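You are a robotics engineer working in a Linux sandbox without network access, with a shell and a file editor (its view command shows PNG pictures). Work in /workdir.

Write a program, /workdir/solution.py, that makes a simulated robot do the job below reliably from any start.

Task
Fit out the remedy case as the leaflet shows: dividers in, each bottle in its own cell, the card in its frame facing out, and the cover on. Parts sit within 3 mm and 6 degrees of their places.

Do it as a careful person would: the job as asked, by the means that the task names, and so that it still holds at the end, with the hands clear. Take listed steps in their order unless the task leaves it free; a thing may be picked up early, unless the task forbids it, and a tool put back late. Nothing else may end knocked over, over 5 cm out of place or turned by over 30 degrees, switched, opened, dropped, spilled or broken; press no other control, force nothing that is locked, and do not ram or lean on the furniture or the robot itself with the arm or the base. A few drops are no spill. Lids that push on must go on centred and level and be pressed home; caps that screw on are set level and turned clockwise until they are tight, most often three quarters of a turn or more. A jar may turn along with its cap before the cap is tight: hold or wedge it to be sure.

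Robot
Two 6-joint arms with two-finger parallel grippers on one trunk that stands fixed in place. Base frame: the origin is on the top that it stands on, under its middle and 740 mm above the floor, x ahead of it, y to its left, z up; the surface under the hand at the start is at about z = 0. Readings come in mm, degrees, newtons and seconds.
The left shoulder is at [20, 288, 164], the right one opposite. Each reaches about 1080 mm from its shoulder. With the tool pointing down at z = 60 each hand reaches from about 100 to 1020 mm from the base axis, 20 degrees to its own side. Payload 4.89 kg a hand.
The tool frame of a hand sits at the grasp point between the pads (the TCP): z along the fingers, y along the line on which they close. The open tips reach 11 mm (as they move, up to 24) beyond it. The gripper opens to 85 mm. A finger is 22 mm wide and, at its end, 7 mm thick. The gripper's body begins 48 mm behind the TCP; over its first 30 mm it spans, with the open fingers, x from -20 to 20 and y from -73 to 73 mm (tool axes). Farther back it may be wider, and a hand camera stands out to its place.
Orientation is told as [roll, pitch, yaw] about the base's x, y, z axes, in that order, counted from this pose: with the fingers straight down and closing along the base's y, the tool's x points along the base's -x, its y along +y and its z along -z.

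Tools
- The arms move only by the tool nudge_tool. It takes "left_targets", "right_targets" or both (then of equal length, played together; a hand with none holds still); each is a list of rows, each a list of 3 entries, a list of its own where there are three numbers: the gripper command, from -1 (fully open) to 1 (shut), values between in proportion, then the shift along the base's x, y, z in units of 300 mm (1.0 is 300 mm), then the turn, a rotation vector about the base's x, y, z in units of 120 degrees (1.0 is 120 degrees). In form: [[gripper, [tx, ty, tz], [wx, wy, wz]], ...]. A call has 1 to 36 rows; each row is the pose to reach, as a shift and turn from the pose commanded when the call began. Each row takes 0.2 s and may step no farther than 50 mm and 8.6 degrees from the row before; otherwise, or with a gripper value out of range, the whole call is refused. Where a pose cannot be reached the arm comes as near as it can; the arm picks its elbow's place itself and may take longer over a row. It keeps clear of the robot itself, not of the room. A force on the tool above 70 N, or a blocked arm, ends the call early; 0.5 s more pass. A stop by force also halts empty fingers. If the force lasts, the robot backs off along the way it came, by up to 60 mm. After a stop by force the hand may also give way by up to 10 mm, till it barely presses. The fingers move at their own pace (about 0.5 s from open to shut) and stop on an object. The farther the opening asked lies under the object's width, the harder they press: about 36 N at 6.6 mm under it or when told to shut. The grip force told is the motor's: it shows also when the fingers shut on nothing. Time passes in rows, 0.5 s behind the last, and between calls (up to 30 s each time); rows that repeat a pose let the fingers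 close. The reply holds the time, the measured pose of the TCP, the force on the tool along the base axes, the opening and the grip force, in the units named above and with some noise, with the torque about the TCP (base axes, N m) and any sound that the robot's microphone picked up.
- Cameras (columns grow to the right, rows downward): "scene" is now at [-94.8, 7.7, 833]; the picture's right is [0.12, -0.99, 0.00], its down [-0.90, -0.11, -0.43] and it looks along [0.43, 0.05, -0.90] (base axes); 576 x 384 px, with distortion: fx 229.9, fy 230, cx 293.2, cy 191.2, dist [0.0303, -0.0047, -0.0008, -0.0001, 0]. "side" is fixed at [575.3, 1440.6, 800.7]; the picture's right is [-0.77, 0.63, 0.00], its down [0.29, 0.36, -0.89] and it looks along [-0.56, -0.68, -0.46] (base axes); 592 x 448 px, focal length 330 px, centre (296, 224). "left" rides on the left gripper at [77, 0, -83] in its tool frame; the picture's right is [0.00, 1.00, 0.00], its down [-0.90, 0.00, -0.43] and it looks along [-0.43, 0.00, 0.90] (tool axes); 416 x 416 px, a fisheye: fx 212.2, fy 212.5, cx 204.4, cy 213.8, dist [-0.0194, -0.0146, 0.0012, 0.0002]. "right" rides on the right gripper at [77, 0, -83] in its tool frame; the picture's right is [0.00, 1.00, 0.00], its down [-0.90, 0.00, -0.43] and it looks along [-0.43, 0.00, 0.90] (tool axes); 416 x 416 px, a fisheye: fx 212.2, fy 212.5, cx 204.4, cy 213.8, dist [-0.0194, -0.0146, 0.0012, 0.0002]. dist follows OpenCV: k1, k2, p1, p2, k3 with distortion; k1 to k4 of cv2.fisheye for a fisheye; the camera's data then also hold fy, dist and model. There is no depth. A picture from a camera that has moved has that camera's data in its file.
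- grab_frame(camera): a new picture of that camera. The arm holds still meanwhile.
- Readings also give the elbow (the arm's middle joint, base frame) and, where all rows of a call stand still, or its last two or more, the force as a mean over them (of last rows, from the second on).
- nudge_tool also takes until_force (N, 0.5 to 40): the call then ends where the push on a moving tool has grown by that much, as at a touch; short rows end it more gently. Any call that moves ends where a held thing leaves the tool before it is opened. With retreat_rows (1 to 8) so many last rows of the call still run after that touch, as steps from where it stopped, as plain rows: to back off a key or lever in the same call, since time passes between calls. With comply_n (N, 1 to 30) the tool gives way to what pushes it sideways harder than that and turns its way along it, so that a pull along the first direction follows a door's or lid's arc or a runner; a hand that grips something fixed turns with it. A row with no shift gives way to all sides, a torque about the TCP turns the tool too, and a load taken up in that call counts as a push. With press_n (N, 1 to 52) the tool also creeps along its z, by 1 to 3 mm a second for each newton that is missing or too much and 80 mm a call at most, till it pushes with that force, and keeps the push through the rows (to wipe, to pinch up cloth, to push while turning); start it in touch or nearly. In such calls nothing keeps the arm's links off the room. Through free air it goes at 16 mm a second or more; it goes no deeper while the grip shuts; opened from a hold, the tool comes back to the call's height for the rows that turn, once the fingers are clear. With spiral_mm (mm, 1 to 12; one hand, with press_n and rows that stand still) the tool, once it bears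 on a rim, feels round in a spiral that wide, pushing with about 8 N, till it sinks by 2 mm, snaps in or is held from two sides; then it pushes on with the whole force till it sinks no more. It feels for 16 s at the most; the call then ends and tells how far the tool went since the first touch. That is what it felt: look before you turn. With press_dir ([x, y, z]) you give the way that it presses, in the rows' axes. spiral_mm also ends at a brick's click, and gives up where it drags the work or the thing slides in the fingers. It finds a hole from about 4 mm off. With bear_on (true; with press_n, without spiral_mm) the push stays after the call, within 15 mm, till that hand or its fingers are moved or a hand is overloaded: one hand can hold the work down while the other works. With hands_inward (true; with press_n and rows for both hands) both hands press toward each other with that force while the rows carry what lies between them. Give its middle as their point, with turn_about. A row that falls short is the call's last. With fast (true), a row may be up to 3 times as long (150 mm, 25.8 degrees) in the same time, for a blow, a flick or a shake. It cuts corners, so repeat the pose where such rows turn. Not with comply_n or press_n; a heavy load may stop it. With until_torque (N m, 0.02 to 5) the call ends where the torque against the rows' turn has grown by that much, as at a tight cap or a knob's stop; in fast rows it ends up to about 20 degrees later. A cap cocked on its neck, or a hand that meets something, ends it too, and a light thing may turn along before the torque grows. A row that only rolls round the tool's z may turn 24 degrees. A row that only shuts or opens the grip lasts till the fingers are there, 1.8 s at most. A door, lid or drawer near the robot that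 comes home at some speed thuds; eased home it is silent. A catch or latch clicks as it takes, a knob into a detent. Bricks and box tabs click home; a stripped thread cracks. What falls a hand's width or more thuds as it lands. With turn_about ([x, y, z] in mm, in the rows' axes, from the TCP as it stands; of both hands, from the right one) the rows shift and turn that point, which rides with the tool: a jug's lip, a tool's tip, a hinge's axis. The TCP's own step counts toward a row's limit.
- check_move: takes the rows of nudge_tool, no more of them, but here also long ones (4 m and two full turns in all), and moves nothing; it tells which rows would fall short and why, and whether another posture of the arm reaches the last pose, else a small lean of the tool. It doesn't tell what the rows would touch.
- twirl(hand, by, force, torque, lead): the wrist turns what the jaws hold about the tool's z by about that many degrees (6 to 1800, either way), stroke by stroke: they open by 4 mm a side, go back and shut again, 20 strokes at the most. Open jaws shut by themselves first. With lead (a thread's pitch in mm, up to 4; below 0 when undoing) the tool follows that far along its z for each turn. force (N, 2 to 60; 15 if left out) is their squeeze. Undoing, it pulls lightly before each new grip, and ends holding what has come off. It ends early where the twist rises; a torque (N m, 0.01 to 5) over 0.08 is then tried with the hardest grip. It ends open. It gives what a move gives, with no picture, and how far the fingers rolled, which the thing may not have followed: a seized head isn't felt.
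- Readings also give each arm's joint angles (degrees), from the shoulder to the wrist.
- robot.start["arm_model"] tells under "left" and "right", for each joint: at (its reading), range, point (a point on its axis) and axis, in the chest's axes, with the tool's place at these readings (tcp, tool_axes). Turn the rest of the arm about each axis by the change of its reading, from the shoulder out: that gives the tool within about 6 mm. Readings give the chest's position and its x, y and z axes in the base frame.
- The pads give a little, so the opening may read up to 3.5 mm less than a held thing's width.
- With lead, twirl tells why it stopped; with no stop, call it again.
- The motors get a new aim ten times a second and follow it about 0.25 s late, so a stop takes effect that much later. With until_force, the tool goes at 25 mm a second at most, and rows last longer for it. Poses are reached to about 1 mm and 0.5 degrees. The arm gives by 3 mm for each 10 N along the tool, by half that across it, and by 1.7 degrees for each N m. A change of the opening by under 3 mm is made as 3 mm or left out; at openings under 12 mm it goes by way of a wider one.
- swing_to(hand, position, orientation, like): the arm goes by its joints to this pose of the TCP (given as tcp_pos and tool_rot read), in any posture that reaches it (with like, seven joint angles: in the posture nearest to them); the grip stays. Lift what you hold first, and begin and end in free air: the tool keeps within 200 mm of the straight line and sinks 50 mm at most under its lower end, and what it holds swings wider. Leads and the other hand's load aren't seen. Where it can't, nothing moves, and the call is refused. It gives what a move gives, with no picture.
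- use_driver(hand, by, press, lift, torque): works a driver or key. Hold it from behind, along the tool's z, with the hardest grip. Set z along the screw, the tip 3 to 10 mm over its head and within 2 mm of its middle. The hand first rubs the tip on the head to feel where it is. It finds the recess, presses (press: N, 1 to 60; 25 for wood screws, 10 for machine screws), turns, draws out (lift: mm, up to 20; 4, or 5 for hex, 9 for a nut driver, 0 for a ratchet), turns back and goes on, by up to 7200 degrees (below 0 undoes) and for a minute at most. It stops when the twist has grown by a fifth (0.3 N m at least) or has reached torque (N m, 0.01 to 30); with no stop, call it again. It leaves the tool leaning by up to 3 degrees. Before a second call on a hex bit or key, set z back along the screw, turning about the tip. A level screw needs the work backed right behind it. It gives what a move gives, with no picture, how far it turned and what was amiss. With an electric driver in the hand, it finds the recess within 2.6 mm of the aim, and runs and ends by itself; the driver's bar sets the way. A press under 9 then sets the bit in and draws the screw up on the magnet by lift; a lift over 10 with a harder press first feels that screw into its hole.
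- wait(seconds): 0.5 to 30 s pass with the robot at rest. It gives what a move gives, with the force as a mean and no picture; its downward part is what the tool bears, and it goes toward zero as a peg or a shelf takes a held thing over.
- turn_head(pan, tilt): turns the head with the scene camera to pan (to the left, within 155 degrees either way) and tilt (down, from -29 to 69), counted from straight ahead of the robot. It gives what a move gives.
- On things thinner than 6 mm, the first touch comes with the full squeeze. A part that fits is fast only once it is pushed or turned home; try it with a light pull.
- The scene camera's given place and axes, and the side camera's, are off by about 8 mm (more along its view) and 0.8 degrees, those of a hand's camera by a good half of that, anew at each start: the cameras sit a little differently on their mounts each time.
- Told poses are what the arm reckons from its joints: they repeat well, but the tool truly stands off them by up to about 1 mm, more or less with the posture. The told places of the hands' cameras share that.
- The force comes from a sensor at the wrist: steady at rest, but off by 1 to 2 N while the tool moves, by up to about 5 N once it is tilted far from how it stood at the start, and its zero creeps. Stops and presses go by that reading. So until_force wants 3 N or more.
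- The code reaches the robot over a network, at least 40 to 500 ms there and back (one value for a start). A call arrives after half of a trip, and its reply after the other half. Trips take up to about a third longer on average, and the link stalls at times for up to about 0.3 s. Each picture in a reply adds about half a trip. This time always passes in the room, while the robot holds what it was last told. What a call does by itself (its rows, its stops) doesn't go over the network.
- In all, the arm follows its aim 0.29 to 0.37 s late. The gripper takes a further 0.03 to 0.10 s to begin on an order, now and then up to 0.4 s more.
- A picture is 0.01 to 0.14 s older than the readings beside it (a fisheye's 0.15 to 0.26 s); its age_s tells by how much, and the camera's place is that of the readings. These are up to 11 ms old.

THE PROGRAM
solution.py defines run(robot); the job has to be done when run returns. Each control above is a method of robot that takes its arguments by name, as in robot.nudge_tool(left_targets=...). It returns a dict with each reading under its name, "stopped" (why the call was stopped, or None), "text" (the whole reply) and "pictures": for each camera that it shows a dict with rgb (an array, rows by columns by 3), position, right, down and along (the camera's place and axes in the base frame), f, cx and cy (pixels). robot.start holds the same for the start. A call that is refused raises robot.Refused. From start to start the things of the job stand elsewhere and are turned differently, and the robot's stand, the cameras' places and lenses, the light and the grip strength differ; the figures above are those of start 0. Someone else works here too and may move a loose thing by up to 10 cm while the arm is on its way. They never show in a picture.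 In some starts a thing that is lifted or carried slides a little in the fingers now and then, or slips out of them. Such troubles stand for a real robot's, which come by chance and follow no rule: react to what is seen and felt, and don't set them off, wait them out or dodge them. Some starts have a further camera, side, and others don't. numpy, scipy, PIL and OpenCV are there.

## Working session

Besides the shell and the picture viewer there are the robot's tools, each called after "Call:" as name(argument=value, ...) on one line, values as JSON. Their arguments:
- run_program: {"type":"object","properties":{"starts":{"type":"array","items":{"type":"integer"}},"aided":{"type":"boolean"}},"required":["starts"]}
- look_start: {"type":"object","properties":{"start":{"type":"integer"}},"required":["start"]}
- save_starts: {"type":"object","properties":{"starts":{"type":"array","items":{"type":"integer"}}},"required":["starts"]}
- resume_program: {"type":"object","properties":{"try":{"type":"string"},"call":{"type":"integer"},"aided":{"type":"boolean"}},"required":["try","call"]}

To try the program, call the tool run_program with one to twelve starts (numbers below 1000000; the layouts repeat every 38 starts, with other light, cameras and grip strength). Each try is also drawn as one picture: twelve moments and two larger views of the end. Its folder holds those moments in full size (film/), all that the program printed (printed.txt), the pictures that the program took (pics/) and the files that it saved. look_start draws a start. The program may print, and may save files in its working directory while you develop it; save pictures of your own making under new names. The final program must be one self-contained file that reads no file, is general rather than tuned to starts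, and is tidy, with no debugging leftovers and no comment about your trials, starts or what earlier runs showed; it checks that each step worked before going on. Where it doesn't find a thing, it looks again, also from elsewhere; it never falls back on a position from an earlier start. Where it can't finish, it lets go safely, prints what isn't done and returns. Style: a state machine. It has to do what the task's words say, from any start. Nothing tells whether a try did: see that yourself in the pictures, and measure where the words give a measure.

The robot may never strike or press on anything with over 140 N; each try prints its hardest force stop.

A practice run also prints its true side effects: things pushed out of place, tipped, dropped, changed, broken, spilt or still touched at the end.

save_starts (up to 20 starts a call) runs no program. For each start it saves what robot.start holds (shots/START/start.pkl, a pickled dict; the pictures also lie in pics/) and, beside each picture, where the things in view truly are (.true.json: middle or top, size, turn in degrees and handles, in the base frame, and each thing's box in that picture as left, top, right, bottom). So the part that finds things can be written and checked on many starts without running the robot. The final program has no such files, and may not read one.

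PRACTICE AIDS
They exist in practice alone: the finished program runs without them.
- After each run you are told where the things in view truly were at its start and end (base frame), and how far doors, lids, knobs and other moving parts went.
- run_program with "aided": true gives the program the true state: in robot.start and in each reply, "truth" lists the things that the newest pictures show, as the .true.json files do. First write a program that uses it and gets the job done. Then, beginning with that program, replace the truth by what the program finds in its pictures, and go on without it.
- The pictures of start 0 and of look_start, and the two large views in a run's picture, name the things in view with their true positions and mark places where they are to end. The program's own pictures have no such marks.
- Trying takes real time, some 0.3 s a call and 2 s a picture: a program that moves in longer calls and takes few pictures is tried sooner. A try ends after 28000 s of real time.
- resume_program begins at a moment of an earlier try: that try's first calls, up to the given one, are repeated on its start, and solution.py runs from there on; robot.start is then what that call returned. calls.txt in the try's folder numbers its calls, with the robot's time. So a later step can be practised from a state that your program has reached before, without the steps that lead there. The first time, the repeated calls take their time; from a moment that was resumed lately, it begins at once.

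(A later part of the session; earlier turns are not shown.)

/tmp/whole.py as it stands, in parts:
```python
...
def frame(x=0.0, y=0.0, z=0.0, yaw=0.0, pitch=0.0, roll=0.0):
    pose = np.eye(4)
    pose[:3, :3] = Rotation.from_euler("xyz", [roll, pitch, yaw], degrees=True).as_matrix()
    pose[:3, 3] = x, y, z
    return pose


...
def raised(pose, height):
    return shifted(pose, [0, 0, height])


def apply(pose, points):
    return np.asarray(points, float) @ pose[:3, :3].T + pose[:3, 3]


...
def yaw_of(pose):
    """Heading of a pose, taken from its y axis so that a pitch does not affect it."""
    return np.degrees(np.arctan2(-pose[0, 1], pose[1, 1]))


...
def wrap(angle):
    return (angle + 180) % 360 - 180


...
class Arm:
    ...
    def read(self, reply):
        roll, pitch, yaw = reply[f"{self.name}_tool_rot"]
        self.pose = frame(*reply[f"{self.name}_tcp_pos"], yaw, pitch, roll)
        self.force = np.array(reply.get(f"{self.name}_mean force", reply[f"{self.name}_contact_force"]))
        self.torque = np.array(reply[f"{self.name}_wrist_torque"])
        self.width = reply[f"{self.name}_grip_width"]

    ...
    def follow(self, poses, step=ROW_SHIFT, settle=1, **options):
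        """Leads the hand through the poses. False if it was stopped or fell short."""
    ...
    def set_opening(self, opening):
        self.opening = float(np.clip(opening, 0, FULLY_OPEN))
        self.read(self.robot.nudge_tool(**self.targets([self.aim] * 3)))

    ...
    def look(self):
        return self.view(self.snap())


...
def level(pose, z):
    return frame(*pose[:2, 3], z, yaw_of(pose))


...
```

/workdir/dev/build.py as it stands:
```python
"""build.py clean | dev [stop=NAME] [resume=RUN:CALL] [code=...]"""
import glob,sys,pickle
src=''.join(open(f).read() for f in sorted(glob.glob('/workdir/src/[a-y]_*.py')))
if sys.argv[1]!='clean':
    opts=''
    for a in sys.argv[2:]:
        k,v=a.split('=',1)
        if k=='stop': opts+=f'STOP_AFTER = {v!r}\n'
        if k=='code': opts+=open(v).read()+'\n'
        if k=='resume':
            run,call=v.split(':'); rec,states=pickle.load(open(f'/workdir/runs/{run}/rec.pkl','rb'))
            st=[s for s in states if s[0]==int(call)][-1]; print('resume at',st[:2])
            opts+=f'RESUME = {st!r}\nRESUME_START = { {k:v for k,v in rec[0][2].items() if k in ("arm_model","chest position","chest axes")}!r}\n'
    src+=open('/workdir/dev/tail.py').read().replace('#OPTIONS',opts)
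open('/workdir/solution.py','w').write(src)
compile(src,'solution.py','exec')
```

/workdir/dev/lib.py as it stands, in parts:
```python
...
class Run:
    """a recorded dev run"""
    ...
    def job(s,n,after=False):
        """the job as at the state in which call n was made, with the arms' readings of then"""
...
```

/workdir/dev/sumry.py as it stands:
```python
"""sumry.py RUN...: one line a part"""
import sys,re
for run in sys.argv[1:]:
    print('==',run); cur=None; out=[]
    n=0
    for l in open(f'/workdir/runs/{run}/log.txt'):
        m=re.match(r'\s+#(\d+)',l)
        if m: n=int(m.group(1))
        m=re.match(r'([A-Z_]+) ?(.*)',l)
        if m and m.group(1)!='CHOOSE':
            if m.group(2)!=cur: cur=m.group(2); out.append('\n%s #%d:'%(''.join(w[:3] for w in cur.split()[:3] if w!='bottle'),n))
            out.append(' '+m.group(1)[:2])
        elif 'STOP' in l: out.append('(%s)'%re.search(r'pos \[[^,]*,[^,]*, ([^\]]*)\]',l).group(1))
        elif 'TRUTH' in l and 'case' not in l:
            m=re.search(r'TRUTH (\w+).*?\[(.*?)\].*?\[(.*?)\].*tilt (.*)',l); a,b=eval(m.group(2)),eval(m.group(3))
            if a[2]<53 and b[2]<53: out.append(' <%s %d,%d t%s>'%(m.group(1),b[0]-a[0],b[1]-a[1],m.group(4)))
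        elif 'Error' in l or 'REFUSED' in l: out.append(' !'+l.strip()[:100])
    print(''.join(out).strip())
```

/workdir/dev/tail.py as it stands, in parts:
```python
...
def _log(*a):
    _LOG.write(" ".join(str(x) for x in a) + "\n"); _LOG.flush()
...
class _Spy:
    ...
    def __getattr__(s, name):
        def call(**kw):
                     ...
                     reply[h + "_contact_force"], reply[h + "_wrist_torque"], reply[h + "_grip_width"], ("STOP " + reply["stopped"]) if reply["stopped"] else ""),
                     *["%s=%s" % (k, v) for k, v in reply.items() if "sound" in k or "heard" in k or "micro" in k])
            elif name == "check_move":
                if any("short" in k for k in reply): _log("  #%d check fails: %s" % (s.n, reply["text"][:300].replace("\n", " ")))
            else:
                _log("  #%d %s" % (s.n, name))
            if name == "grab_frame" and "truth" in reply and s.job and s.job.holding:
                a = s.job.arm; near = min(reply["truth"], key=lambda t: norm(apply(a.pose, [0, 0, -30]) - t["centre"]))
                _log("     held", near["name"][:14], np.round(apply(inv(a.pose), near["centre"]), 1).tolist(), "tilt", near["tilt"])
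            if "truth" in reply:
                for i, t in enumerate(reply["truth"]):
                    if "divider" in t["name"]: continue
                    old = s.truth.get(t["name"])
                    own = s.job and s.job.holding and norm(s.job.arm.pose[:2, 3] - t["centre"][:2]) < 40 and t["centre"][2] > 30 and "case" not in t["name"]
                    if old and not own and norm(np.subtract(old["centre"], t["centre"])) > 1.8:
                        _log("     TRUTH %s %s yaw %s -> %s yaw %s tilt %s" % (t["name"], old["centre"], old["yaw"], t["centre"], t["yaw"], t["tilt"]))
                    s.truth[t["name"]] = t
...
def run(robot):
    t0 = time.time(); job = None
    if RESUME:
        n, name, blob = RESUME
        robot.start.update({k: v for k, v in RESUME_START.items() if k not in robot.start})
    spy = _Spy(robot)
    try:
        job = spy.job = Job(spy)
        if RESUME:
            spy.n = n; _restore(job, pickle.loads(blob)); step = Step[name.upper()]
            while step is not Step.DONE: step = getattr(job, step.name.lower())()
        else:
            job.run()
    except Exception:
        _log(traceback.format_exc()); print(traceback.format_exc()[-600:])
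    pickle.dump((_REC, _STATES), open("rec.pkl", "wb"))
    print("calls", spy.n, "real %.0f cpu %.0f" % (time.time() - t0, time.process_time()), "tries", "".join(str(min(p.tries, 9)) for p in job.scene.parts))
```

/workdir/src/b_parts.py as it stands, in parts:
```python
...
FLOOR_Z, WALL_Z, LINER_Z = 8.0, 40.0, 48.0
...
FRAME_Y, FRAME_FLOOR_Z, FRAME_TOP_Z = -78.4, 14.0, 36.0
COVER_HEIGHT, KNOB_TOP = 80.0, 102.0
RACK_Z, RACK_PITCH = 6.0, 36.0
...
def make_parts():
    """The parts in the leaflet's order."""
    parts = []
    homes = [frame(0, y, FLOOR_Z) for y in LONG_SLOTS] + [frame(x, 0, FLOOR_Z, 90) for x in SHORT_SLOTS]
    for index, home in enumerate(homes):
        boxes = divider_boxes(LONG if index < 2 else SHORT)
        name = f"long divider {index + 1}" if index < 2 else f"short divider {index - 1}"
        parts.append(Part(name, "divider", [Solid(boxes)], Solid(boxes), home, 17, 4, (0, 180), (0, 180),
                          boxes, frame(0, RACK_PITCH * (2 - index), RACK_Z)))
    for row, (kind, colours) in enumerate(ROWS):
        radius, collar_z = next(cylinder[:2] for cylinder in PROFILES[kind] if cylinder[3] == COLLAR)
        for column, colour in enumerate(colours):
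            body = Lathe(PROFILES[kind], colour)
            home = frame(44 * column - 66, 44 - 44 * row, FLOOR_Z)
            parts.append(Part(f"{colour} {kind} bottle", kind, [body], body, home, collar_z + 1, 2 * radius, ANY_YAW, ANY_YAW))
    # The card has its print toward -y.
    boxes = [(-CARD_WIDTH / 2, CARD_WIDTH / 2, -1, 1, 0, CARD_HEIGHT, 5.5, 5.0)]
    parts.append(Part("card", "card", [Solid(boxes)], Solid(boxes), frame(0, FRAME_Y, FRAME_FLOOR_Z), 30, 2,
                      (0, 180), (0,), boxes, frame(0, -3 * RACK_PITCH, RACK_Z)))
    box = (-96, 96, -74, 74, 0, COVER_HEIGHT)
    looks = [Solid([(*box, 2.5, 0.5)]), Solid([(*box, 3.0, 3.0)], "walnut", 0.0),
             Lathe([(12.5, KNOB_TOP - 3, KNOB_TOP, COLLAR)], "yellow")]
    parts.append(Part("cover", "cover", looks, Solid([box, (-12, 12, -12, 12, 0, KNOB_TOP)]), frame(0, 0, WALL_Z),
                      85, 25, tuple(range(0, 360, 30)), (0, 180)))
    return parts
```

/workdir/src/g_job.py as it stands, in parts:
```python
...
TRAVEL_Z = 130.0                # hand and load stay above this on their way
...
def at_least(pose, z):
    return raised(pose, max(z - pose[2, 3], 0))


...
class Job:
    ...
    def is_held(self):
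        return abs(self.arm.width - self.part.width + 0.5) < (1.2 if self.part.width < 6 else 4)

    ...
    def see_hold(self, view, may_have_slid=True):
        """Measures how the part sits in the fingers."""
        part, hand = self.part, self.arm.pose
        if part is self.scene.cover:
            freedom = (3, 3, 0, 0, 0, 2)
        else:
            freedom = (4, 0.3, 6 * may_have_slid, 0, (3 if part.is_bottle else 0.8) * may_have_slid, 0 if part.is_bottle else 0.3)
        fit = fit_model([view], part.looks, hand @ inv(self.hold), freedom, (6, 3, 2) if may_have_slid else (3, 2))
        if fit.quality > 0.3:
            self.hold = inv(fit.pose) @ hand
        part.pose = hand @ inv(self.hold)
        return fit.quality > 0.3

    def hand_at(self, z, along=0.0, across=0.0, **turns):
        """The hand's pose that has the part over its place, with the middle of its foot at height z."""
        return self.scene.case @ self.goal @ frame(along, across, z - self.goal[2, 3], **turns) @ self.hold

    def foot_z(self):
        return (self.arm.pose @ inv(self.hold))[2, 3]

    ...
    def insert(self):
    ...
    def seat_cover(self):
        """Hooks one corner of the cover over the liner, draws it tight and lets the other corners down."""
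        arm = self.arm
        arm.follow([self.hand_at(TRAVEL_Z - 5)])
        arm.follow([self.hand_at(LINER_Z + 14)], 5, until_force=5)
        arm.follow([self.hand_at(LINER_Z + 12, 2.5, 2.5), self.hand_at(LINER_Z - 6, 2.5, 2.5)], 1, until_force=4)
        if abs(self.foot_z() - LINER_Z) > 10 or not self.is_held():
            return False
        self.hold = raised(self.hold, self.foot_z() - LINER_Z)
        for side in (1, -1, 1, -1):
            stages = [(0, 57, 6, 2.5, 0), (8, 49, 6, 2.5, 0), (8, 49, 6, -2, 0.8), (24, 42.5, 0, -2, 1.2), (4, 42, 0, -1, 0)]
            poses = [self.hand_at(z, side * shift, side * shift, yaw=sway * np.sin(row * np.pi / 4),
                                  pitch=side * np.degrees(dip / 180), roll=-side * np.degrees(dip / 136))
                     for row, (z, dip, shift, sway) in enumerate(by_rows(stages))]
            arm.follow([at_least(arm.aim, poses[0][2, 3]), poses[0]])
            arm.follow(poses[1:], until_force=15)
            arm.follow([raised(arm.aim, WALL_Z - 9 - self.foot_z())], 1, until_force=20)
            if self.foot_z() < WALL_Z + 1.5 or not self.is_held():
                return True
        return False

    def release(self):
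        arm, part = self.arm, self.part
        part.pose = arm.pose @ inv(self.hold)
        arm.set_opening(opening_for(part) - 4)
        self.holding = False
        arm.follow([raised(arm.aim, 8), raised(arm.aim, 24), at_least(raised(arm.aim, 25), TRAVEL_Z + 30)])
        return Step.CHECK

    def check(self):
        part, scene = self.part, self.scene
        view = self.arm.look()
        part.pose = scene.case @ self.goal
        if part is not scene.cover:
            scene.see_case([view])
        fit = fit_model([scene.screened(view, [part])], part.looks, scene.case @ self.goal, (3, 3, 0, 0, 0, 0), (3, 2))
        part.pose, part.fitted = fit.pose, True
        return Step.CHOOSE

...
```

```bash
cd /workdir; python3 - <<'E'
p='src/b_parts.py'; s=open(p).read()
s=s.replace("COVER_HEIGHT, KNOB_TOP = 80.0, 102.0","COVER_HEIGHT, KNOB_TOP = 80.0, 104.0")
s=s.replace("home, 17, 4, (0, 180)","home, 11, 4, (0, 180)").replace("collar_z + 1, 2 * radius","collar_z - 2, 2 * radius")
s=s.replace("FRAME_FLOOR_Z), 30, 2,","FRAME_FLOOR_Z), 25, 2,").replace("85, 25, tuple","83, 25, tuple")
open(p,'w').write(s)
p='src/g_job.py'; s=open(p).read()
s=s.replace("            freedom = (3, 3, 0, 0, 0, 2)\n","            freedom = (3, 3, 6 * may_have_slid, may_have_slid, may_have_slid, 2)\n")
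s=s.replace('''        arm.follow([self.hand_at(LINER_Z + 12, 2.5, 2.5), self.hand_at(LINER_Z - 6, 2.5, 2.5)], 1, until_force=4)
        if abs(self.foot_z() - LINER_Z) > 10 or not self.is_held():
            return False
        self.hold = raised(self.hold, self.foot_z() - LINER_Z)
''','''        arm.follow([self.hand_at(LINER_Z + 12, yaw=2.5), self.hand_at(LINER_Z - 12, yaw=2.5)], 1.5, until_force=18)
        if abs(self.foot_z() - LINER_Z) > 10 or not self.is_held():
            return False
        self.hold = inv(level(arm.pose @ inv(self.hold), LINER_Z)) @ arm.pose
        self.see_hold(arm.look(), may_have_slid=False)
''')
s=s.replace('''        part, scene = self.part, self.scene
        view = self.arm.look()
        part.pose = scene.case @ self.goal
''','''        part, scene = self.part, self.scene
        if part is scene.cover:
            self.arm.set_opening(0)
            self.arm.follow([raised(self.arm.aim, -14)], 1.5, until_force=25)
            self.arm.follow([raised(self.arm.aim, 30)])
        view = self.arm.look()
        part.pose = scene.case @ self.goal
''')
s=s.replace("at_least(raised(arm.aim, 25), TRAVEL_Z + 30)])","at_least(raised(arm.aim, 28), TRAVEL_Z + 30)])")
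open(p,'w').write(s)
p='dev/tail.py'; s=open(p).read()
s=s.replace('''    print("calls", spy.n,''','''    print("calls", spy.n,''')
s=s.replace('''_log("     held", near["name"][:14], np.round(apply(inv(a.pose), near["centre"]), 1).tolist(), "tilt", near["tilt"])''','''if norm(apply(inv(a.pose), near["centre"])[:2]) < 25: _log("     held", near["name"][:14], np.round(apply(inv(a.pose), near["centre"]), 1).tolist(), "tilt", near["tilt"])''')
open(p,'w').write(s)
E
python3 dev/build.py dev
```

```text
(no output)
```

Call:
run_program(starts=[0,3,4,6,7,9,10,11,12,13], aided=true)

```text
start 0: the program ran to its end; ended at 1013 s after 705 calls; force stops 0; side effects: none; picture: runs/019_start0/film.png
truly, at the start (base frame, mm): walnut remedy case middle [257.0, 46.0, 24.0], turned -86.0 degrees; long divider middle [299.0, 280.0, 22.0], turned -90.0 degrees; long divider middle [335.0, 280.0, 22.0], turned -90.0 degrees; short divider middle [191.0, 279.0, 22.0], turned -90.0 degrees; short divider middle [227.0, 279.0, 22.0], turned -90.0 degrees; short divider middle [263.0, 280.0, 22.0], turned -90.0 degrees; yarrow dropper bottle middle [176.0, -314.0, 52.0], turned 82.0 degrees; arnica dropper bottle middle [269.0, -102.0, 52.0], turned -89.0 degrees; valerian dropper bottle middle [247.0, -320.0, 52.0], turned 103.0 degrees; nettle dropper bottle middle [476.0, -310.0, 52.0], turned 32.0 degrees; sage spray bottle middle [351.0, -317.0, 47.0], turned 90.0 degrees; chamomile spray bottle middle [106.0, 67.0, 47.0], turned 80.0 degrees; hawthorn spray bottle middle [109.0, -131.0, 47.0], turned 107.0 degrees; juniper spray bottle middle [392.0, -110.0, 47.0], turned -91.0 degrees; skullcap pill bottle middle [335.0, -108.0, 35.0], turned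 81.0 degrees; fennel pill bottle middle [96.0, -238.0, 35.0], turned -179.0 degrees
truly, at the end (base frame, mm): walnut remedy case middle [263.0, 46.0, 24.0], turned -85.0 degrees; long divider middle [245.0, 45.0, 24.0], turned -85.0 degrees; long divider middle [288.0, 49.0, 24.0], turned 95.0 degrees; short divider middle [263.0, 91.0, 24.0], turned 5.0 degrees; short divider middle [270.0, 3.0, 24.0], turned 5.0 degrees; short divider middle [266.0, 47.0, 24.0], turned 5.0 degrees; yarrow dropper bottle middle [305.0, 114.0, 60.0], turned -169.0 degrees; arnica dropper bottle middle [309.0, 70.0, 60.0], turned -89.0 degrees; valerian dropper bottle middle [313.0, 30.0, 60.0], turned -163.0 degrees; nettle dropper bottle middle [317.0, -14.0, 60.0], turned 99.0 degrees; sage spray bottle middle [257.0, 116.0, 55.0], turned 128.0 degrees; chamomile spray bottle middle [262.0, 64.0, 55.0], turned 141.0 degrees; hawthorn spray bottle middle [267.0, 25.0, 55.0], turned 97.0 degrees; juniper spray bottle middle [268.0, -15.0, 55.0], turned -73.0 degrees; skullcap pill bottle middle [216.0, 110.0, 43.0], turned 55.0 degrees; fennel pill bottle middle [220.0, 65.0, 43.0], turned -115.0 degrees
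Not done: card, cover
calls 705 real 1990 cpu 152 tries 1111111111111111150

start 3: the program ran to its end; ended at 279 s after 140 calls; force stops 0; side effects: case short1 is still touched; picture: runs/019_start3/film.png
truly, at the start (base frame, mm): walnut remedy case middle [191.0, 196.0, 24.0], turned -179.0 degrees; long divider middle [356.0, 410.0, 22.0], turned -93.0 degrees; long divider middle [392.0, 408.0, 22.0], turned -93.0 degrees; short divider middle [248.0, 416.0, 22.0], turned -93.0 degrees; short divider middle [284.0, 414.0, 22.0], turned -93.0 degrees; short divider middle [320.0, 412.0, 22.0], turned -93.0 degrees; yarrow dropper bottle middle [390.0, 43.0, 52.0], turned -15.0 degrees; arnica dropper bottle middle [322.0, -242.0, 52.0], turned -112.0 degrees; valerian dropper bottle middle [96.0, -134.0, 52.0], turned 21.0 degrees; nettle dropper bottle middle [462.0, -143.0, 52.0], turned 25.0 degrees; sage spray bottle middle [125.0, 44.0, 47.0], turned -117.0 degrees; chamomile spray bottle middle [314.0, 64.0, 47.0], turned 103.0 degrees; hawthorn spray bottle middle [328.0, -146.0, 47.0], turned -6.0 degrees; juniper spray bottle middle [477.0, 4.0, 47.0], turned -45.0 degrees; skullcap pill bottle middle [460.0, -76.0, 35.0], turned 125.0 degrees; fennel pill bottle middle [323.0, -40.0, 35.0], turned -127.0 degrees
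truly, at the end (base frame, mm): walnut remedy case middle [188.0, 199.0, 24.0], turned -179.0 degrees; long divider middle [187.0, 217.0, 24.0], turned -179.0 degrees; long divider middle [188.0, 173.0, 24.0], turned -179.0 degrees; short divider middle [248.0, 416.0, 22.0], turned -93.0 degrees; short divider middle [284.0, 414.0, 63.0], turned -93.0 degrees; short divider middle [188.0, 195.0, 24.0], turned 91.0 degrees; yarrow dropper bottle middle [390.0, 43.0, 52.0], turned -15.0 degrees; arnica dropper bottle middle [322.0, -242.0, 52.0], turned -112.0 degrees; valerian dropper bottle middle [96.0, -134.0, 52.0], turned 21.0 degrees; nettle dropper bottle middle [462.0, -143.0, 52.0], turned 25.0 degrees; sage spray bottle middle [125.0, 44.0, 47.0], turned -117.0 degrees; chamomile spray bottle middle [314.0, 64.0, 47.0], turned 103.0 degrees; hawthorn spray bottle middle [328.0, -146.0, 47.0], turned -6.0 degrees; juniper spray bottle middle [477.0, 4.0, 47.0], turned -45.0 degrees; skullcap pill bottle middle [460.0, -76.0, 35.0], turned 125.0 degrees; fennel pill bottle middle [323.0, -40.0, 35.0], turned -127.0 degrees
Not done: short divider 2, short divider 3, red dropper bottle, yellow dropper bottle, blue dropper bottle, green dropper bottle, green spray bottle, yellow spray bottle, red spray bottle, blue spray bottle, blue pill bottle, green pill bottle, yellow pill bottle, red pill bottle, card, cover
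calls 140 real 599 cpu 39 tries 1111000000000000000

start 4: the program ran to its end; ended at 989 s after 693 calls; force stops 0; side effects: none; picture: runs/019_start4/film.png
truly, at the start (base frame, mm): walnut remedy case middle [317.0, 46.0, 24.0], turned -92.0 degrees; long divider middle [340.0, 315.0, 22.0], turned -57.0 degrees; long divider middle [370.0, 335.0, 22.0], turned -57.0 degrees; short divider middle [250.0, 256.0, 22.0], turned -57.0 degrees; short divider middle [280.0, 276.0, 22.0], turned -57.0 degrees; short divider middle [310.0, 296.0, 22.0], turned -57.0 degrees; yarrow dropper bottle middle [399.0, -119.0, 52.0], turned 15.0 degrees; arnica dropper bottle middle [132.0, 25.0, 52.0], turned -176.0 degrees; valerian dropper bottle middle [574.0, -195.0, 52.0], turned 152.0 degrees; nettle dropper bottle middle [289.0, -170.0, 52.0], turned 76.0 degrees; sage spray bottle middle [201.0, -107.0, 47.0], turned -47.0 degrees; chamomile spray bottle middle [492.0, 244.0, 47.0], turned -111.0 degrees; hawthorn spray bottle middle [414.0, -268.0, 47.0], turned 150.0 degrees; juniper spray bottle middle [339.0, -284.0, 47.0], turned -126.0 degrees; skullcap pill bottle middle [198.0, 27.0, 35.0], turned 111.0 degrees; fennel pill bottle middle [187.0, -331.0, 35.0], turned 93.0 degrees
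truly, at the end (base frame, mm): walnut remedy case middle [322.0, 42.0, 24.0], turned -92.0 degrees; long divider middle [304.0, 42.0, 24.0], turned -92.0 degrees; long divider middle [348.0, 41.0, 24.0], turned -92.0 degrees; short divider middle [327.0, 85.0, 24.0], turned -2.0 degrees; short divider middle [325.0, -3.0, 24.0], turned -2.0 degrees; short divider middle [326.0, 42.0, 24.0], turned -2.0 degrees; yarrow dropper bottle middle [372.0, 106.0, 60.0], turned 29.0 degrees; arnica dropper bottle middle [371.0, 60.0, 60.0], turned -178.0 degrees; valerian dropper bottle middle [370.0, 19.0, 60.0], turned -165.0 degrees; nettle dropper bottle middle [368.0, -23.0, 60.0], turned 104.0 degrees; sage spray bottle middle [328.0, 108.0, 55.0], turned -64.0 degrees; chamomile spray bottle middle [326.0, 63.0, 55.0], turned -158.0 degrees; hawthorn spray bottle middle [323.0, 21.0, 55.0], turned 164.0 degrees; juniper spray bottle middle [324.0, -24.0, 55.0], turned -23.0 degrees; skullcap pill bottle middle [287.0, 109.0, 43.0], turned 132.0 degrees; fennel pill bottle middle [283.0, 66.0, 43.0], turned -164.0 degrees
Not done: card, cover
calls 693 real 1926 cpu 109 tries 1111111111111121150

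start 6: the program ran to its end; ended at 992 s after 493 calls; force stops 0; side effects: none; picture: runs/019_start6/film.png
truly, at the start (base frame, mm): walnut remedy case middle [308.0, 142.0, 24.0], turned -93.0 degrees; long divider middle [397.0, 354.0, 22.0], turned -103.0 degrees; long divider middle [432.0, 346.0, 22.0], turned -103.0 degrees; short divider middle [292.0, 379.0, 22.0], turned -103.0 degrees; short divider middle [327.0, 370.0, 22.0], turned -103.0 degrees; short divider middle [362.0, 362.0, 22.0], turned -103.0 degrees; yarrow dropper bottle middle [58.0, -139.0, 52.0], turned -173.0 degrees; arnica dropper bottle middle [339.0, -24.0, 52.0], turned -109.0 degrees; valerian dropper bottle middle [441.0, -82.0, 52.0], turned -35.0 degrees; nettle dropper bottle middle [114.0, -102.0, 52.0], turned -88.0 degrees; sage spray bottle middle [141.0, -34.0, 47.0], turned 22.0 degrees; chamomile spray bottle middle [406.0, -20.0, 47.0], turned -121.0 degrees; hawthorn spray bottle middle [182.0, 234.0, 47.0], turned -34.0 degrees; juniper spray bottle middle [207.0, -16.0, 47.0], turned -47.0 degrees; skullcap pill bottle middle [303.0, -134.0, 35.0], turned -159.0 degrees; fennel pill bottle middle [157.0, 96.0, 35.0], turned -102.0 degrees
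truly, at the end (base frame, mm): walnut remedy case middle [306.0, 140.0, 24.0], turned -93.0 degrees; long divider middle [288.0, 141.0, 24.0], turned -93.0 degrees; long divider middle [331.0, 139.0, 24.0], turned -93.0 degrees; short divider middle [311.0, 185.0, 24.0], turned 177.0 degrees; short divider middle [307.0, 96.0, 24.0], turned -3.0 degrees; short divider middle [309.0, 140.0, 24.0], turned 177.0 degrees; yarrow dropper bottle middle [356.0, 204.0, 60.0], turned -96.0 degrees; arnica dropper bottle middle [355.0, 158.0, 60.0], turned -131.0 degrees; valerian dropper bottle middle [353.0, 116.0, 60.0], turned -53.0 degrees; nettle dropper bottle middle [350.0, 71.0, 60.0], turned -76.0 degrees; sage spray bottle middle [312.0, 205.0, 55.0], turned 64.0 degrees; chamomile spray bottle middle [312.0, 160.0, 55.0], turned -124.0 degrees; hawthorn spray bottle middle [308.0, 118.0, 55.0], turned -157.0 degrees; juniper spray bottle middle [307.0, 73.0, 55.0], turned -34.0 degrees; skullcap pill bottle middle [270.0, 211.0, 43.0], turned -116.0 degrees; fennel pill bottle middle [269.0, 167.0, 43.0], turned -104.0 degrees
Not done: card, cover
calls 493 real 1838 cpu 83 tries 1111111111111111150

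start 7: the program ran to its end; ended at 906 s after 495 calls; force stops 0; side effects: none; picture: runs/019_start7/film.png
truly, at the start (base frame, mm): walnut remedy case middle [225.0, 94.0, 24.0], turned -89.0 degrees; long divider middle [386.0, 352.0, 22.0], turned -76.0 degrees; long divider middle [421.0, 360.0, 22.0], turned -76.0 degrees; short divider middle [282.0, 325.0, 22.0], turned -76.0 degrees; short divider middle [317.0, 334.0, 22.0], turned -76.0 degrees; short divider middle [352.0, 343.0, 22.0], turned -76.0 degrees; yarrow dropper bottle middle [421.0, -165.0, 52.0], turned -52.0 degrees; arnica dropper bottle middle [357.0, -174.0, 52.0], turned 17.0 degrees; valerian dropper bottle middle [297.0, -52.0, 52.0], turned -46.0 degrees; nettle dropper bottle middle [38.0, -148.0, 52.0], turned -69.0 degrees; sage spray bottle middle [176.0, -100.0, 47.0], turned 127.0 degrees; chamomile spray bottle middle [372.0, -97.0, 47.0], turned -70.0 degrees; hawthorn spray bottle middle [239.0, -183.0, 47.0], turned -64.0 degrees; juniper spray bottle middle [487.0, -161.0, 47.0], turned -176.0 degrees; skullcap pill bottle middle [459.0, -48.0, 35.0], turned 126.0 degrees; fennel pill bottle middle [60.0, 90.0, 35.0], turned 115.0 degrees
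truly, at the end (base frame, mm): walnut remedy case middle [232.0, 91.0, 24.0], turned -89.0 degrees; long divider middle [213.0, 91.0, 24.0], turned -89.0 degrees; long divider middle [257.0, 92.0, 24.0], turned -89.0 degrees; short divider middle [234.0, 135.0, 24.0], turned 1.0 degrees; short divider middle [236.0, 48.0, 24.0], turned 1.0 degrees; short divider middle [235.0, 91.0, 24.0], turned 1.0 degrees; yarrow dropper bottle middle [278.0, 158.0, 60.0], turned -36.0 degrees; arnica dropper bottle middle [279.0, 112.0, 60.0], turned 3.0 degrees; valerian dropper bottle middle [280.0, 70.0, 60.0], turned -75.0 degrees; nettle dropper bottle middle [278.0, 24.0, 60.0], turned -53.0 degrees; sage spray bottle middle [233.0, 156.0, 55.0], turned 158.0 degrees; chamomile spray bottle middle [235.0, 113.0, 55.0], turned -68.0 degrees; hawthorn spray bottle middle [235.0, 69.0, 55.0], turned -49.0 degrees; juniper spray bottle middle [237.0, 25.0, 55.0], turned -174.0 degrees; skullcap pill bottle middle [188.0, 153.0, 43.0], turned 128.0 degrees; fennel pill bottle middle [190.0, 111.0, 43.0], turned 162.0 degrees
Not done: card, cover
calls 495 real 1753 cpu 82 tries 1111111111111111150

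start 9: the program ran to its end; ended at 867 s after 523 calls; force stops 0; side effects: none; picture: runs/019_start9/film.png
truly, at the start (base frame, mm): walnut remedy case middle [294.0, 13.0, 24.0], turned -106.0 degrees; long divider middle [342.0, 291.0, 22.0], turned -78.0 degrees; long divider middle [378.0, 299.0, 22.0], turned -78.0 degrees; short divider middle [237.0, 268.0, 22.0], turned -78.0 degrees; short divider middle [272.0, 276.0, 22.0], turned -78.0 degrees; short divider middle [307.0, 284.0, 22.0], turned -78.0 degrees; yarrow dropper bottle middle [316.0, -155.0, 52.0], turned 112.0 degrees; arnica dropper bottle middle [402.0, -174.0, 52.0], turned 5.0 degrees; valerian dropper bottle middle [452.0, -280.0, 52.0], turned 33.0 degrees; nettle dropper bottle middle [219.0, -144.0, 52.0], turned -51.0 degrees; sage spray bottle middle [314.0, -269.0, 47.0], turned 96.0 degrees; chamomile spray bottle middle [441.0, -109.0, 47.0], turned 40.0 degrees; hawthorn spray bottle middle [87.0, 42.0, 47.0], turned 74.0 degrees; juniper spray bottle middle [97.0, -203.0, 47.0], turned 168.0 degrees; skullcap pill bottle middle [149.0, 67.0, 35.0], turned -54.0 degrees; fennel pill bottle middle [129.0, -86.0, 35.0], turned 162.0 degrees
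truly, at the end (base frame, mm): walnut remedy case middle [296.0, 8.0, 24.0], turned -106.0 degrees; long divider middle [278.0, 13.0, 24.0], turned -106.0 degrees; long divider middle [321.0, 1.0, 24.0], turned -106.0 degrees; short divider middle [311.0, 50.0, 24.0], turned -16.0 degrees; short divider middle [288.0, -35.0, 24.0], turned -16.0 degrees; short divider middle [300.0, 7.0, 24.0], turned -16.0 degrees; yarrow dropper bottle middle [359.0, 59.0, 60.0], turned 126.0 degrees; arnica dropper bottle middle [348.0, 18.0, 60.0], turned 34.0 degrees; valerian dropper bottle middle [336.0, -24.0, 60.0], turned 77.0 degrees; nettle dropper bottle middle [325.0, -67.0, 60.0], turned -37.0 degrees; sage spray bottle middle [318.0, 71.0, 55.0], turned 80.0 degrees; chamomile spray bottle middle [306.0, 29.0, 55.0], turned 39.0 degrees; hawthorn spray bottle middle [293.0, -14.0, 55.0], turned 43.0 degrees; juniper spray bottle middle [281.0, -55.0, 55.0], turned -118.0 degrees; skullcap pill bottle middle [274.0, 83.0, 43.0], turned -129.0 degrees; fennel pill bottle middle [263.0, 40.0, 43.0], turned 131.0 degrees
Not done: card, cover
calls 523 real 1700 cpu 136 tries 1112111111111111150

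start 10: the program ran to its end; ended at 953 s after 495 calls; force stops 0; side effects: none; picture: runs/019_start10/film.png
truly, at the start (base frame, mm): walnut remedy case middle [307.0, 109.0, 24.0], turned -86.0 degrees; long divider middle [474.0, 345.0, 22.0], turned -78.0 degrees; long divider middle [509.0, 353.0, 22.0], turned -78.0 degrees; short divider middle [368.0, 322.0, 22.0], turned -78.0 degrees; short divider middle [404.0, 330.0, 22.0], turned -78.0 degrees; short divider middle [439.0, 337.0, 22.0], turned -78.0 degrees; yarrow dropper bottle middle [167.0, 50.0, 52.0], turned 88.0 degrees; arnica dropper bottle middle [175.0, -30.0, 52.0], turned 174.0 degrees; valerian dropper bottle middle [431.0, -310.0, 52.0], turned 151.0 degrees; nettle dropper bottle middle [449.0, -89.0, 52.0], turned 2.0 degrees; sage spray bottle middle [507.0, -251.0, 47.0], turned 178.0 degrees; chamomile spray bottle middle [304.0, -103.0, 47.0], turned 146.0 degrees; hawthorn spray bottle middle [54.0, -135.0, 47.0], turned -129.0 degrees; juniper spray bottle middle [525.0, -132.0, 47.0], turned 14.0 degrees; skullcap pill bottle middle [347.0, -165.0, 35.0], turned 33.0 degrees; fennel pill bottle middle [293.0, -248.0, 35.0], turned -139.0 degrees
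truly, at the end (base frame, mm): walnut remedy case middle [312.0, 108.0, 24.0], turned -86.0 degrees; long divider middle [294.0, 107.0, 24.0], turned -86.0 degrees; long divider middle [338.0, 110.0, 24.0], turned -86.0 degrees; short divider middle [313.0, 152.0, 24.0], turned 4.0 degrees; short divider middle [320.0, 64.0, 24.0], turned 4.0 degrees; short divider middle [316.0, 108.0, 24.0], turned 4.0 degrees; yarrow dropper bottle middle [355.0, 177.0, 60.0], turned 122.0 degrees; arnica dropper bottle middle [359.0, 133.0, 60.0], turned 178.0 degrees; valerian dropper bottle middle [361.0, 89.0, 60.0], turned -145.0 degrees; nettle dropper bottle middle [365.0, 47.0, 60.0], turned 6.0 degrees; sage spray bottle middle [313.0, 176.0, 55.0], turned 179.0 degrees; chamomile spray bottle middle [313.0, 131.0, 55.0], turned -106.0 degrees; hawthorn spray bottle middle [317.0, 87.0, 55.0], turned -139.0 degrees; juniper spray bottle middle [320.0, 42.0, 55.0], turned 48.0 degrees; skullcap pill bottle middle [267.0, 171.0, 43.0], turned 21.0 degrees; fennel pill bottle middle [271.0, 127.0, 43.0], turned -105.0 degrees
Not done: card, cover
calls 495 real 1815 cpu 93 tries 1111111111111111150

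start 11: the program ran to its end; ended at 860 s after 497 calls; force stops 0; side effects: none; picture: runs/019_start11/film.png
truly, at the start (base frame, mm): walnut remedy case middle [301.0, 94.0, 24.0], turned -91.0 degrees; long divider middle [457.0, 351.0, 22.0], turned -59.0 degrees; long divider middle [488.0, 370.0, 22.0], turned -59.0 degrees; short divider middle [365.0, 294.0, 22.0], turned -59.0 degrees; short divider middle [396.0, 313.0, 22.0], turned -59.0 degrees; short divider middle [426.0, 332.0, 22.0], turned -59.0 degrees; yarrow dropper bottle middle [251.0, -174.0, 52.0], turned -152.0 degrees; arnica dropper bottle middle [96.0, 88.0, 52.0], turned 74.0 degrees; valerian dropper bottle middle [533.0, -51.0, 52.0], turned 174.0 degrees; nettle dropper bottle middle [170.0, -20.0, 52.0], turned -28.0 degrees; sage spray bottle middle [463.0, -107.0, 47.0], turned -53.0 degrees; chamomile spray bottle middle [434.0, -218.0, 47.0], turned -51.0 degrees; hawthorn spray bottle middle [588.0, -199.0, 47.0], turned -35.0 degrees; juniper spray bottle middle [239.0, -79.0, 47.0], turned -165.0 degrees; skullcap pill bottle middle [170.0, 49.0, 35.0], turned 105.0 degrees; fennel pill bottle middle [359.0, -115.0, 35.0], turned -173.0 degrees
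truly, at the end (base frame, mm): walnut remedy case middle [303.0, 90.0, 24.0], turned -92.0 degrees; long divider middle [285.0, 90.0, 24.0], turned -92.0 degrees; long divider middle [329.0, 88.0, 24.0], turned -92.0 degrees; short divider middle [308.0, 133.0, 24.0], turned -2.0 degrees; short divider middle [305.0, 45.0, 24.0], turned 178.0 degrees; short divider middle [307.0, 89.0, 24.0], turned -2.0 degrees; yarrow dropper bottle middle [353.0, 153.0, 60.0], turned -124.0 degrees; arnica dropper bottle middle [353.0, 107.0, 60.0], turned 73.0 degrees; valerian dropper bottle middle [351.0, 64.0, 60.0], turned 127.0 degrees; nettle dropper bottle middle [349.0, 19.0, 60.0], turned -30.0 degrees; sage spray bottle middle [309.0, 155.0, 55.0], turned -41.0 degrees; chamomile spray bottle middle [308.0, 111.0, 55.0], turned -54.0 degrees; hawthorn spray bottle middle [307.0, 67.0, 55.0], turned 82.0 degrees; juniper spray bottle middle [306.0, 23.0, 55.0], turned -77.0 degrees; skullcap pill bottle middle [265.0, 158.0, 43.0], turned 43.0 degrees; fennel pill bottle middle [262.0, 113.0, 43.0], turned -159.0 degrees
Not done: card, cover
calls 497 real 1676 cpu 86 tries 1111111111111111150

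start 12: the program ran to its end; ended at 834 s after 519 calls; force stops 0; side effects: none; picture: runs/019_start12/film.png
truly, at the start (base frame, mm): walnut remedy case middle [290.0, 110.0, 24.0], turned -94.0 degrees; long divider middle [397.0, 363.0, 22.0], turned -94.0 degrees; long divider middle [433.0, 361.0, 22.0], turned -94.0 degrees; short divider middle [289.0, 370.0, 22.0], turned -94.0 degrees; short divider middle [325.0, 368.0, 22.0], turned -94.0 degrees; short divider middle [361.0, 365.0, 22.0], turned -94.0 degrees; yarrow dropper bottle middle [404.0, -64.0, 52.0], turned -114.0 degrees; arnica dropper bottle middle [159.0, 210.0, 52.0], turned -73.0 degrees; valerian dropper bottle middle [313.0, -202.0, 52.0], turned 102.0 degrees; nettle dropper bottle middle [122.0, -172.0, 52.0], turned 74.0 degrees; sage spray bottle middle [74.0, 45.0, 47.0], turned -63.0 degrees; chamomile spray bottle middle [477.0, -108.0, 47.0], turned 3.0 degrees; hawthorn spray bottle middle [221.0, -39.0, 47.0], turned 88.0 degrees; juniper spray bottle middle [183.0, -259.0, 47.0], turned -174.0 degrees; skullcap pill bottle middle [127.0, 109.0, 35.0], turned -9.0 degrees; fennel pill bottle middle [452.0, -167.0, 35.0], turned -61.0 degrees
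truly, at the end (base frame, mm): walnut remedy case middle [285.0, 109.0, 24.0], turned -94.0 degrees; long divider middle [267.0, 110.0, 24.0], turned -94.0 degrees; long divider middle [311.0, 107.0, 24.0], turned -94.0 degrees; short divider middle [292.0, 152.0, 24.0], turned 176.0 degrees; short divider middle [286.0, 64.0, 24.0], turned 176.0 degrees; short divider middle [289.0, 108.0, 24.0], turned 176.0 degrees; yarrow dropper bottle middle [336.0, 171.0, 60.0], turned -88.0 degrees; arnica dropper bottle middle [334.0, 126.0, 60.0], turned -108.0 degrees; valerian dropper bottle middle [331.0, 84.0, 60.0], turned 98.0 degrees; nettle dropper bottle middle [329.0, 38.0, 60.0], turned 85.0 degrees; sage spray bottle middle [293.0, 174.0, 55.0], turned 54.0 degrees; chamomile spray bottle middle [292.0, 129.0, 55.0], turned -2.0 degrees; hawthorn spray bottle middle [289.0, 86.0, 55.0], turned 99.0 degrees; juniper spray bottle middle [284.0, 42.0, 55.0], turned -148.0 degrees; skullcap pill bottle middle [250.0, 177.0, 43.0], turned 15.0 degrees; fennel pill bottle middle [245.0, 131.0, 43.0], turned -73.0 degrees
Not done: card, cover
calls 519 real 1674 cpu 89 tries 1111111111111111250

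start 13: the program ran to its end; ended at 934 s after 509 calls; force stops 0; side effects: none; picture: runs/019_start13/film.png
truly, at the start (base frame, mm): walnut remedy case middle [275.0, 50.0, 24.0], turned -88.0 degrees; long divider middle [390.0, 298.0, 22.0], turned -70.0 degrees; long divider middle [424.0, 310.0, 22.0], turned -70.0 degrees; short divider middle [288.0, 261.0, 22.0], turned -70.0 degrees; short divider middle [322.0, 273.0, 22.0], turned -70.0 degrees; short divider middle [356.0, 285.0, 22.0], turned -70.0 degrees; yarrow dropper bottle middle [294.0, -222.0, 52.0], turned -59.0 degrees; arnica dropper bottle middle [420.0, -347.0, 52.0], turned -32.0 degrees; valerian dropper bottle middle [157.0, -34.0, 52.0], turned -8.0 degrees; nettle dropper bottle middle [92.0, -72.0, 52.0], turned 95.0 degrees; sage spray bottle middle [55.0, -186.0, 47.0], turned -159.0 degrees; chamomile spray bottle middle [400.0, -117.0, 47.0], turned -164.0 degrees; hawthorn spray bottle middle [460.0, -181.0, 47.0], turned -148.0 degrees; juniper spray bottle middle [293.0, -143.0, 47.0], turned 137.0 degrees; skullcap pill bottle middle [178.0, -220.0, 35.0], turned -16.0 degrees; fennel pill bottle middle [204.0, -87.0, 35.0], turned -90.0 degrees
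truly, at the end (base frame, mm): walnut remedy case middle [285.0, 48.0, 24.0], turned -87.0 degrees; long divider middle [267.0, 47.0, 24.0], turned -87.0 degrees; long divider middle [311.0, 49.0, 24.0], turned -87.0 degrees; short divider middle [287.0, 92.0, 24.0], turned 3.0 degrees; short divider middle [291.0, 4.0, 24.0], turned 3.0 degrees; short divider middle [289.0, 47.0, 24.0], turned 3.0 degrees; yarrow dropper bottle middle [331.0, 115.0, 60.0], turned -26.0 degrees; arnica dropper bottle middle [332.0, 72.0, 60.0], turned 46.0 degrees; valerian dropper bottle middle [334.0, 29.0, 60.0], turned -6.0 degrees; nettle dropper bottle middle [337.0, -16.0, 60.0], turned 68.0 degrees; sage spray bottle middle [287.0, 114.0, 55.0], turned 144.0 degrees; chamomile spray bottle middle [287.0, 69.0, 55.0], turned -146.0 degrees; hawthorn spray bottle middle [289.0, 25.0, 55.0], turned -116.0 degrees; juniper spray bottle middle [292.0, -18.0, 55.0], turned 155.0 degrees; skullcap pill bottle middle [242.0, 111.0, 43.0], turned -44.0 degrees; fennel pill bottle middle [245.0, 67.0, 43.0], turned -89.0 degrees
Not done: card, cover
calls 509 real 1811 cpu 125 tries 1121111111111111150
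```

```bash
cd /workdir; cat > dev/errs.py <<'E'
"""errs.py RUNNO: where the bottles truly stand in their cells at the end (aided runs)"""
import sys; sys.path.insert(0,'/workdir/dev')
from lib import *
NAMES='yarrow arnica valerian nettle sage chamomile hawthorn juniper skullcap fennel'.split()
def case_of(tr):
    """the case's pose from the dividers' and its own told places"""
    c=[t for t in tr if 'remedy' in t['name']][0]; T=frame(*c['centre'][:2],0,c['yaw'])@frame(0,4)
    return T
def errors(r,n):
    seen={}
    for x in r.rec[:n+1]:
        if x[2] and 'truth' in x[2]:
            for t in x[2]['truth']: seen[t['name'].split()[0] if 'bottle' in t['name'] else t['name']]=t
    T=case_of(list(seen.values())); job=r.job(n)
    if job.scene.case is not None and abs(wrap(yaw_of(job.scene.case)-yaw_of(T)))<1: T=frame(*T[:2,3],0,yaw_of(job.scene.case))
    homes=[p.home[:2,3] for p in job.scene.parts if p.is_bottle]
    return {nm:apply(inv(T),seen[nm]['centre'])[:2]-h for nm,h in zip(NAMES,homes) if nm in seen}
if __name__=='__main__':
    for d in sorted(glob.glob(f'/workdir/runs/{sys.argv[1]}_start*'),key=lambda d:int(d.split('start')[1])):
        r=Run(os.path.basename(d)); e=errors(r,len(r.rec)-1)
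        print(d.split('start')[1],' '.join('%.1f'%norm(v) if norm(v)<20 else '-' for v in e.values()))
E
python3 dev/errs.py 019; python3 dev/sumry.py $(cd runs; ls -d 019*) | grep -Ev '^[a-z0-9]+ #[0-9]+: AP GR CA IN(\([0-9.]+\))+ RE CH$|#0: SU$' | cut -c1-200
```

```text
0 1.9 2.1 1.8 1.6 5.8 5.3 2.0 6.5 2.2 1.4
3 - - - - - - - - - -
4 0.5 2.6 0.8 2.4 0.2 1.1 2.6 0.1 3.0 0.9
6 1.5 1.5 0.5 0.8 1.6 2.0 0.9 1.0 3.1 3.5
7 0.4 2.2 0.6 4.2 1.7 0.5 1.6 0.7 3.8 1.7
9 1.5 2.1 2.4 1.9 0.6 1.0 0.8 1.7 1.8 0.6
10 0.4 1.0 0.8 1.2 2.8 1.5 0.9 1.1 0.3 0.6
11 1.2 3.4 2.3 3.3 1.0 0.9 1.2 1.8 0.8 2.0
12 1.5 1.7 0.5 2.0 0.8 2.2 1.7 1.0 0.7 3.2
13 1.3 0.1 0.9 1.3 0.8 1.6 1.5 0.3 1.3 1.6
== 019_start0
car #591: AP SE AP SE AP SE AP SE GI FI
== 019_start10
car #381: AP SE AP SE AP SE AP SE GI FI
== 019_start11
car #383: AP SE AP SE AP SE AP SE GI FI
== 019_start12
redpil #362: AP SE AP GR CA IN(84.0) RE CH
car #405: AP SE AP SE AP SE AP SE GI FI
== 019_start13
shodiv1 #98: AP GR CA IN(84.7) CA IN(84.4)(44.4) RE CH
car #395: AP SE AP SE AP SE AP SE GI FI
== 019_start3
shodiv2 #131: AP GR CA GI FI
== 019_start4
redspr #279: AP GR CA IN RE CH
grepil #332: AP SE AP GR CA IN(86.6) RE CH
car #579: AP SE AP SE AP SE AP SE GI FI
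== 019_start6
car #381: AP SE AP SE AP SE AP SE GI FI
== 019_start7
car #383: AP SE AP SE AP SE AP SE GI FI
== 019_start9
shodiv2 #123: AP SE AP GR CA IN(82.7)(42.9) RE CH
car #409: AP SE AP SE AP SE AP SE GI FI
```

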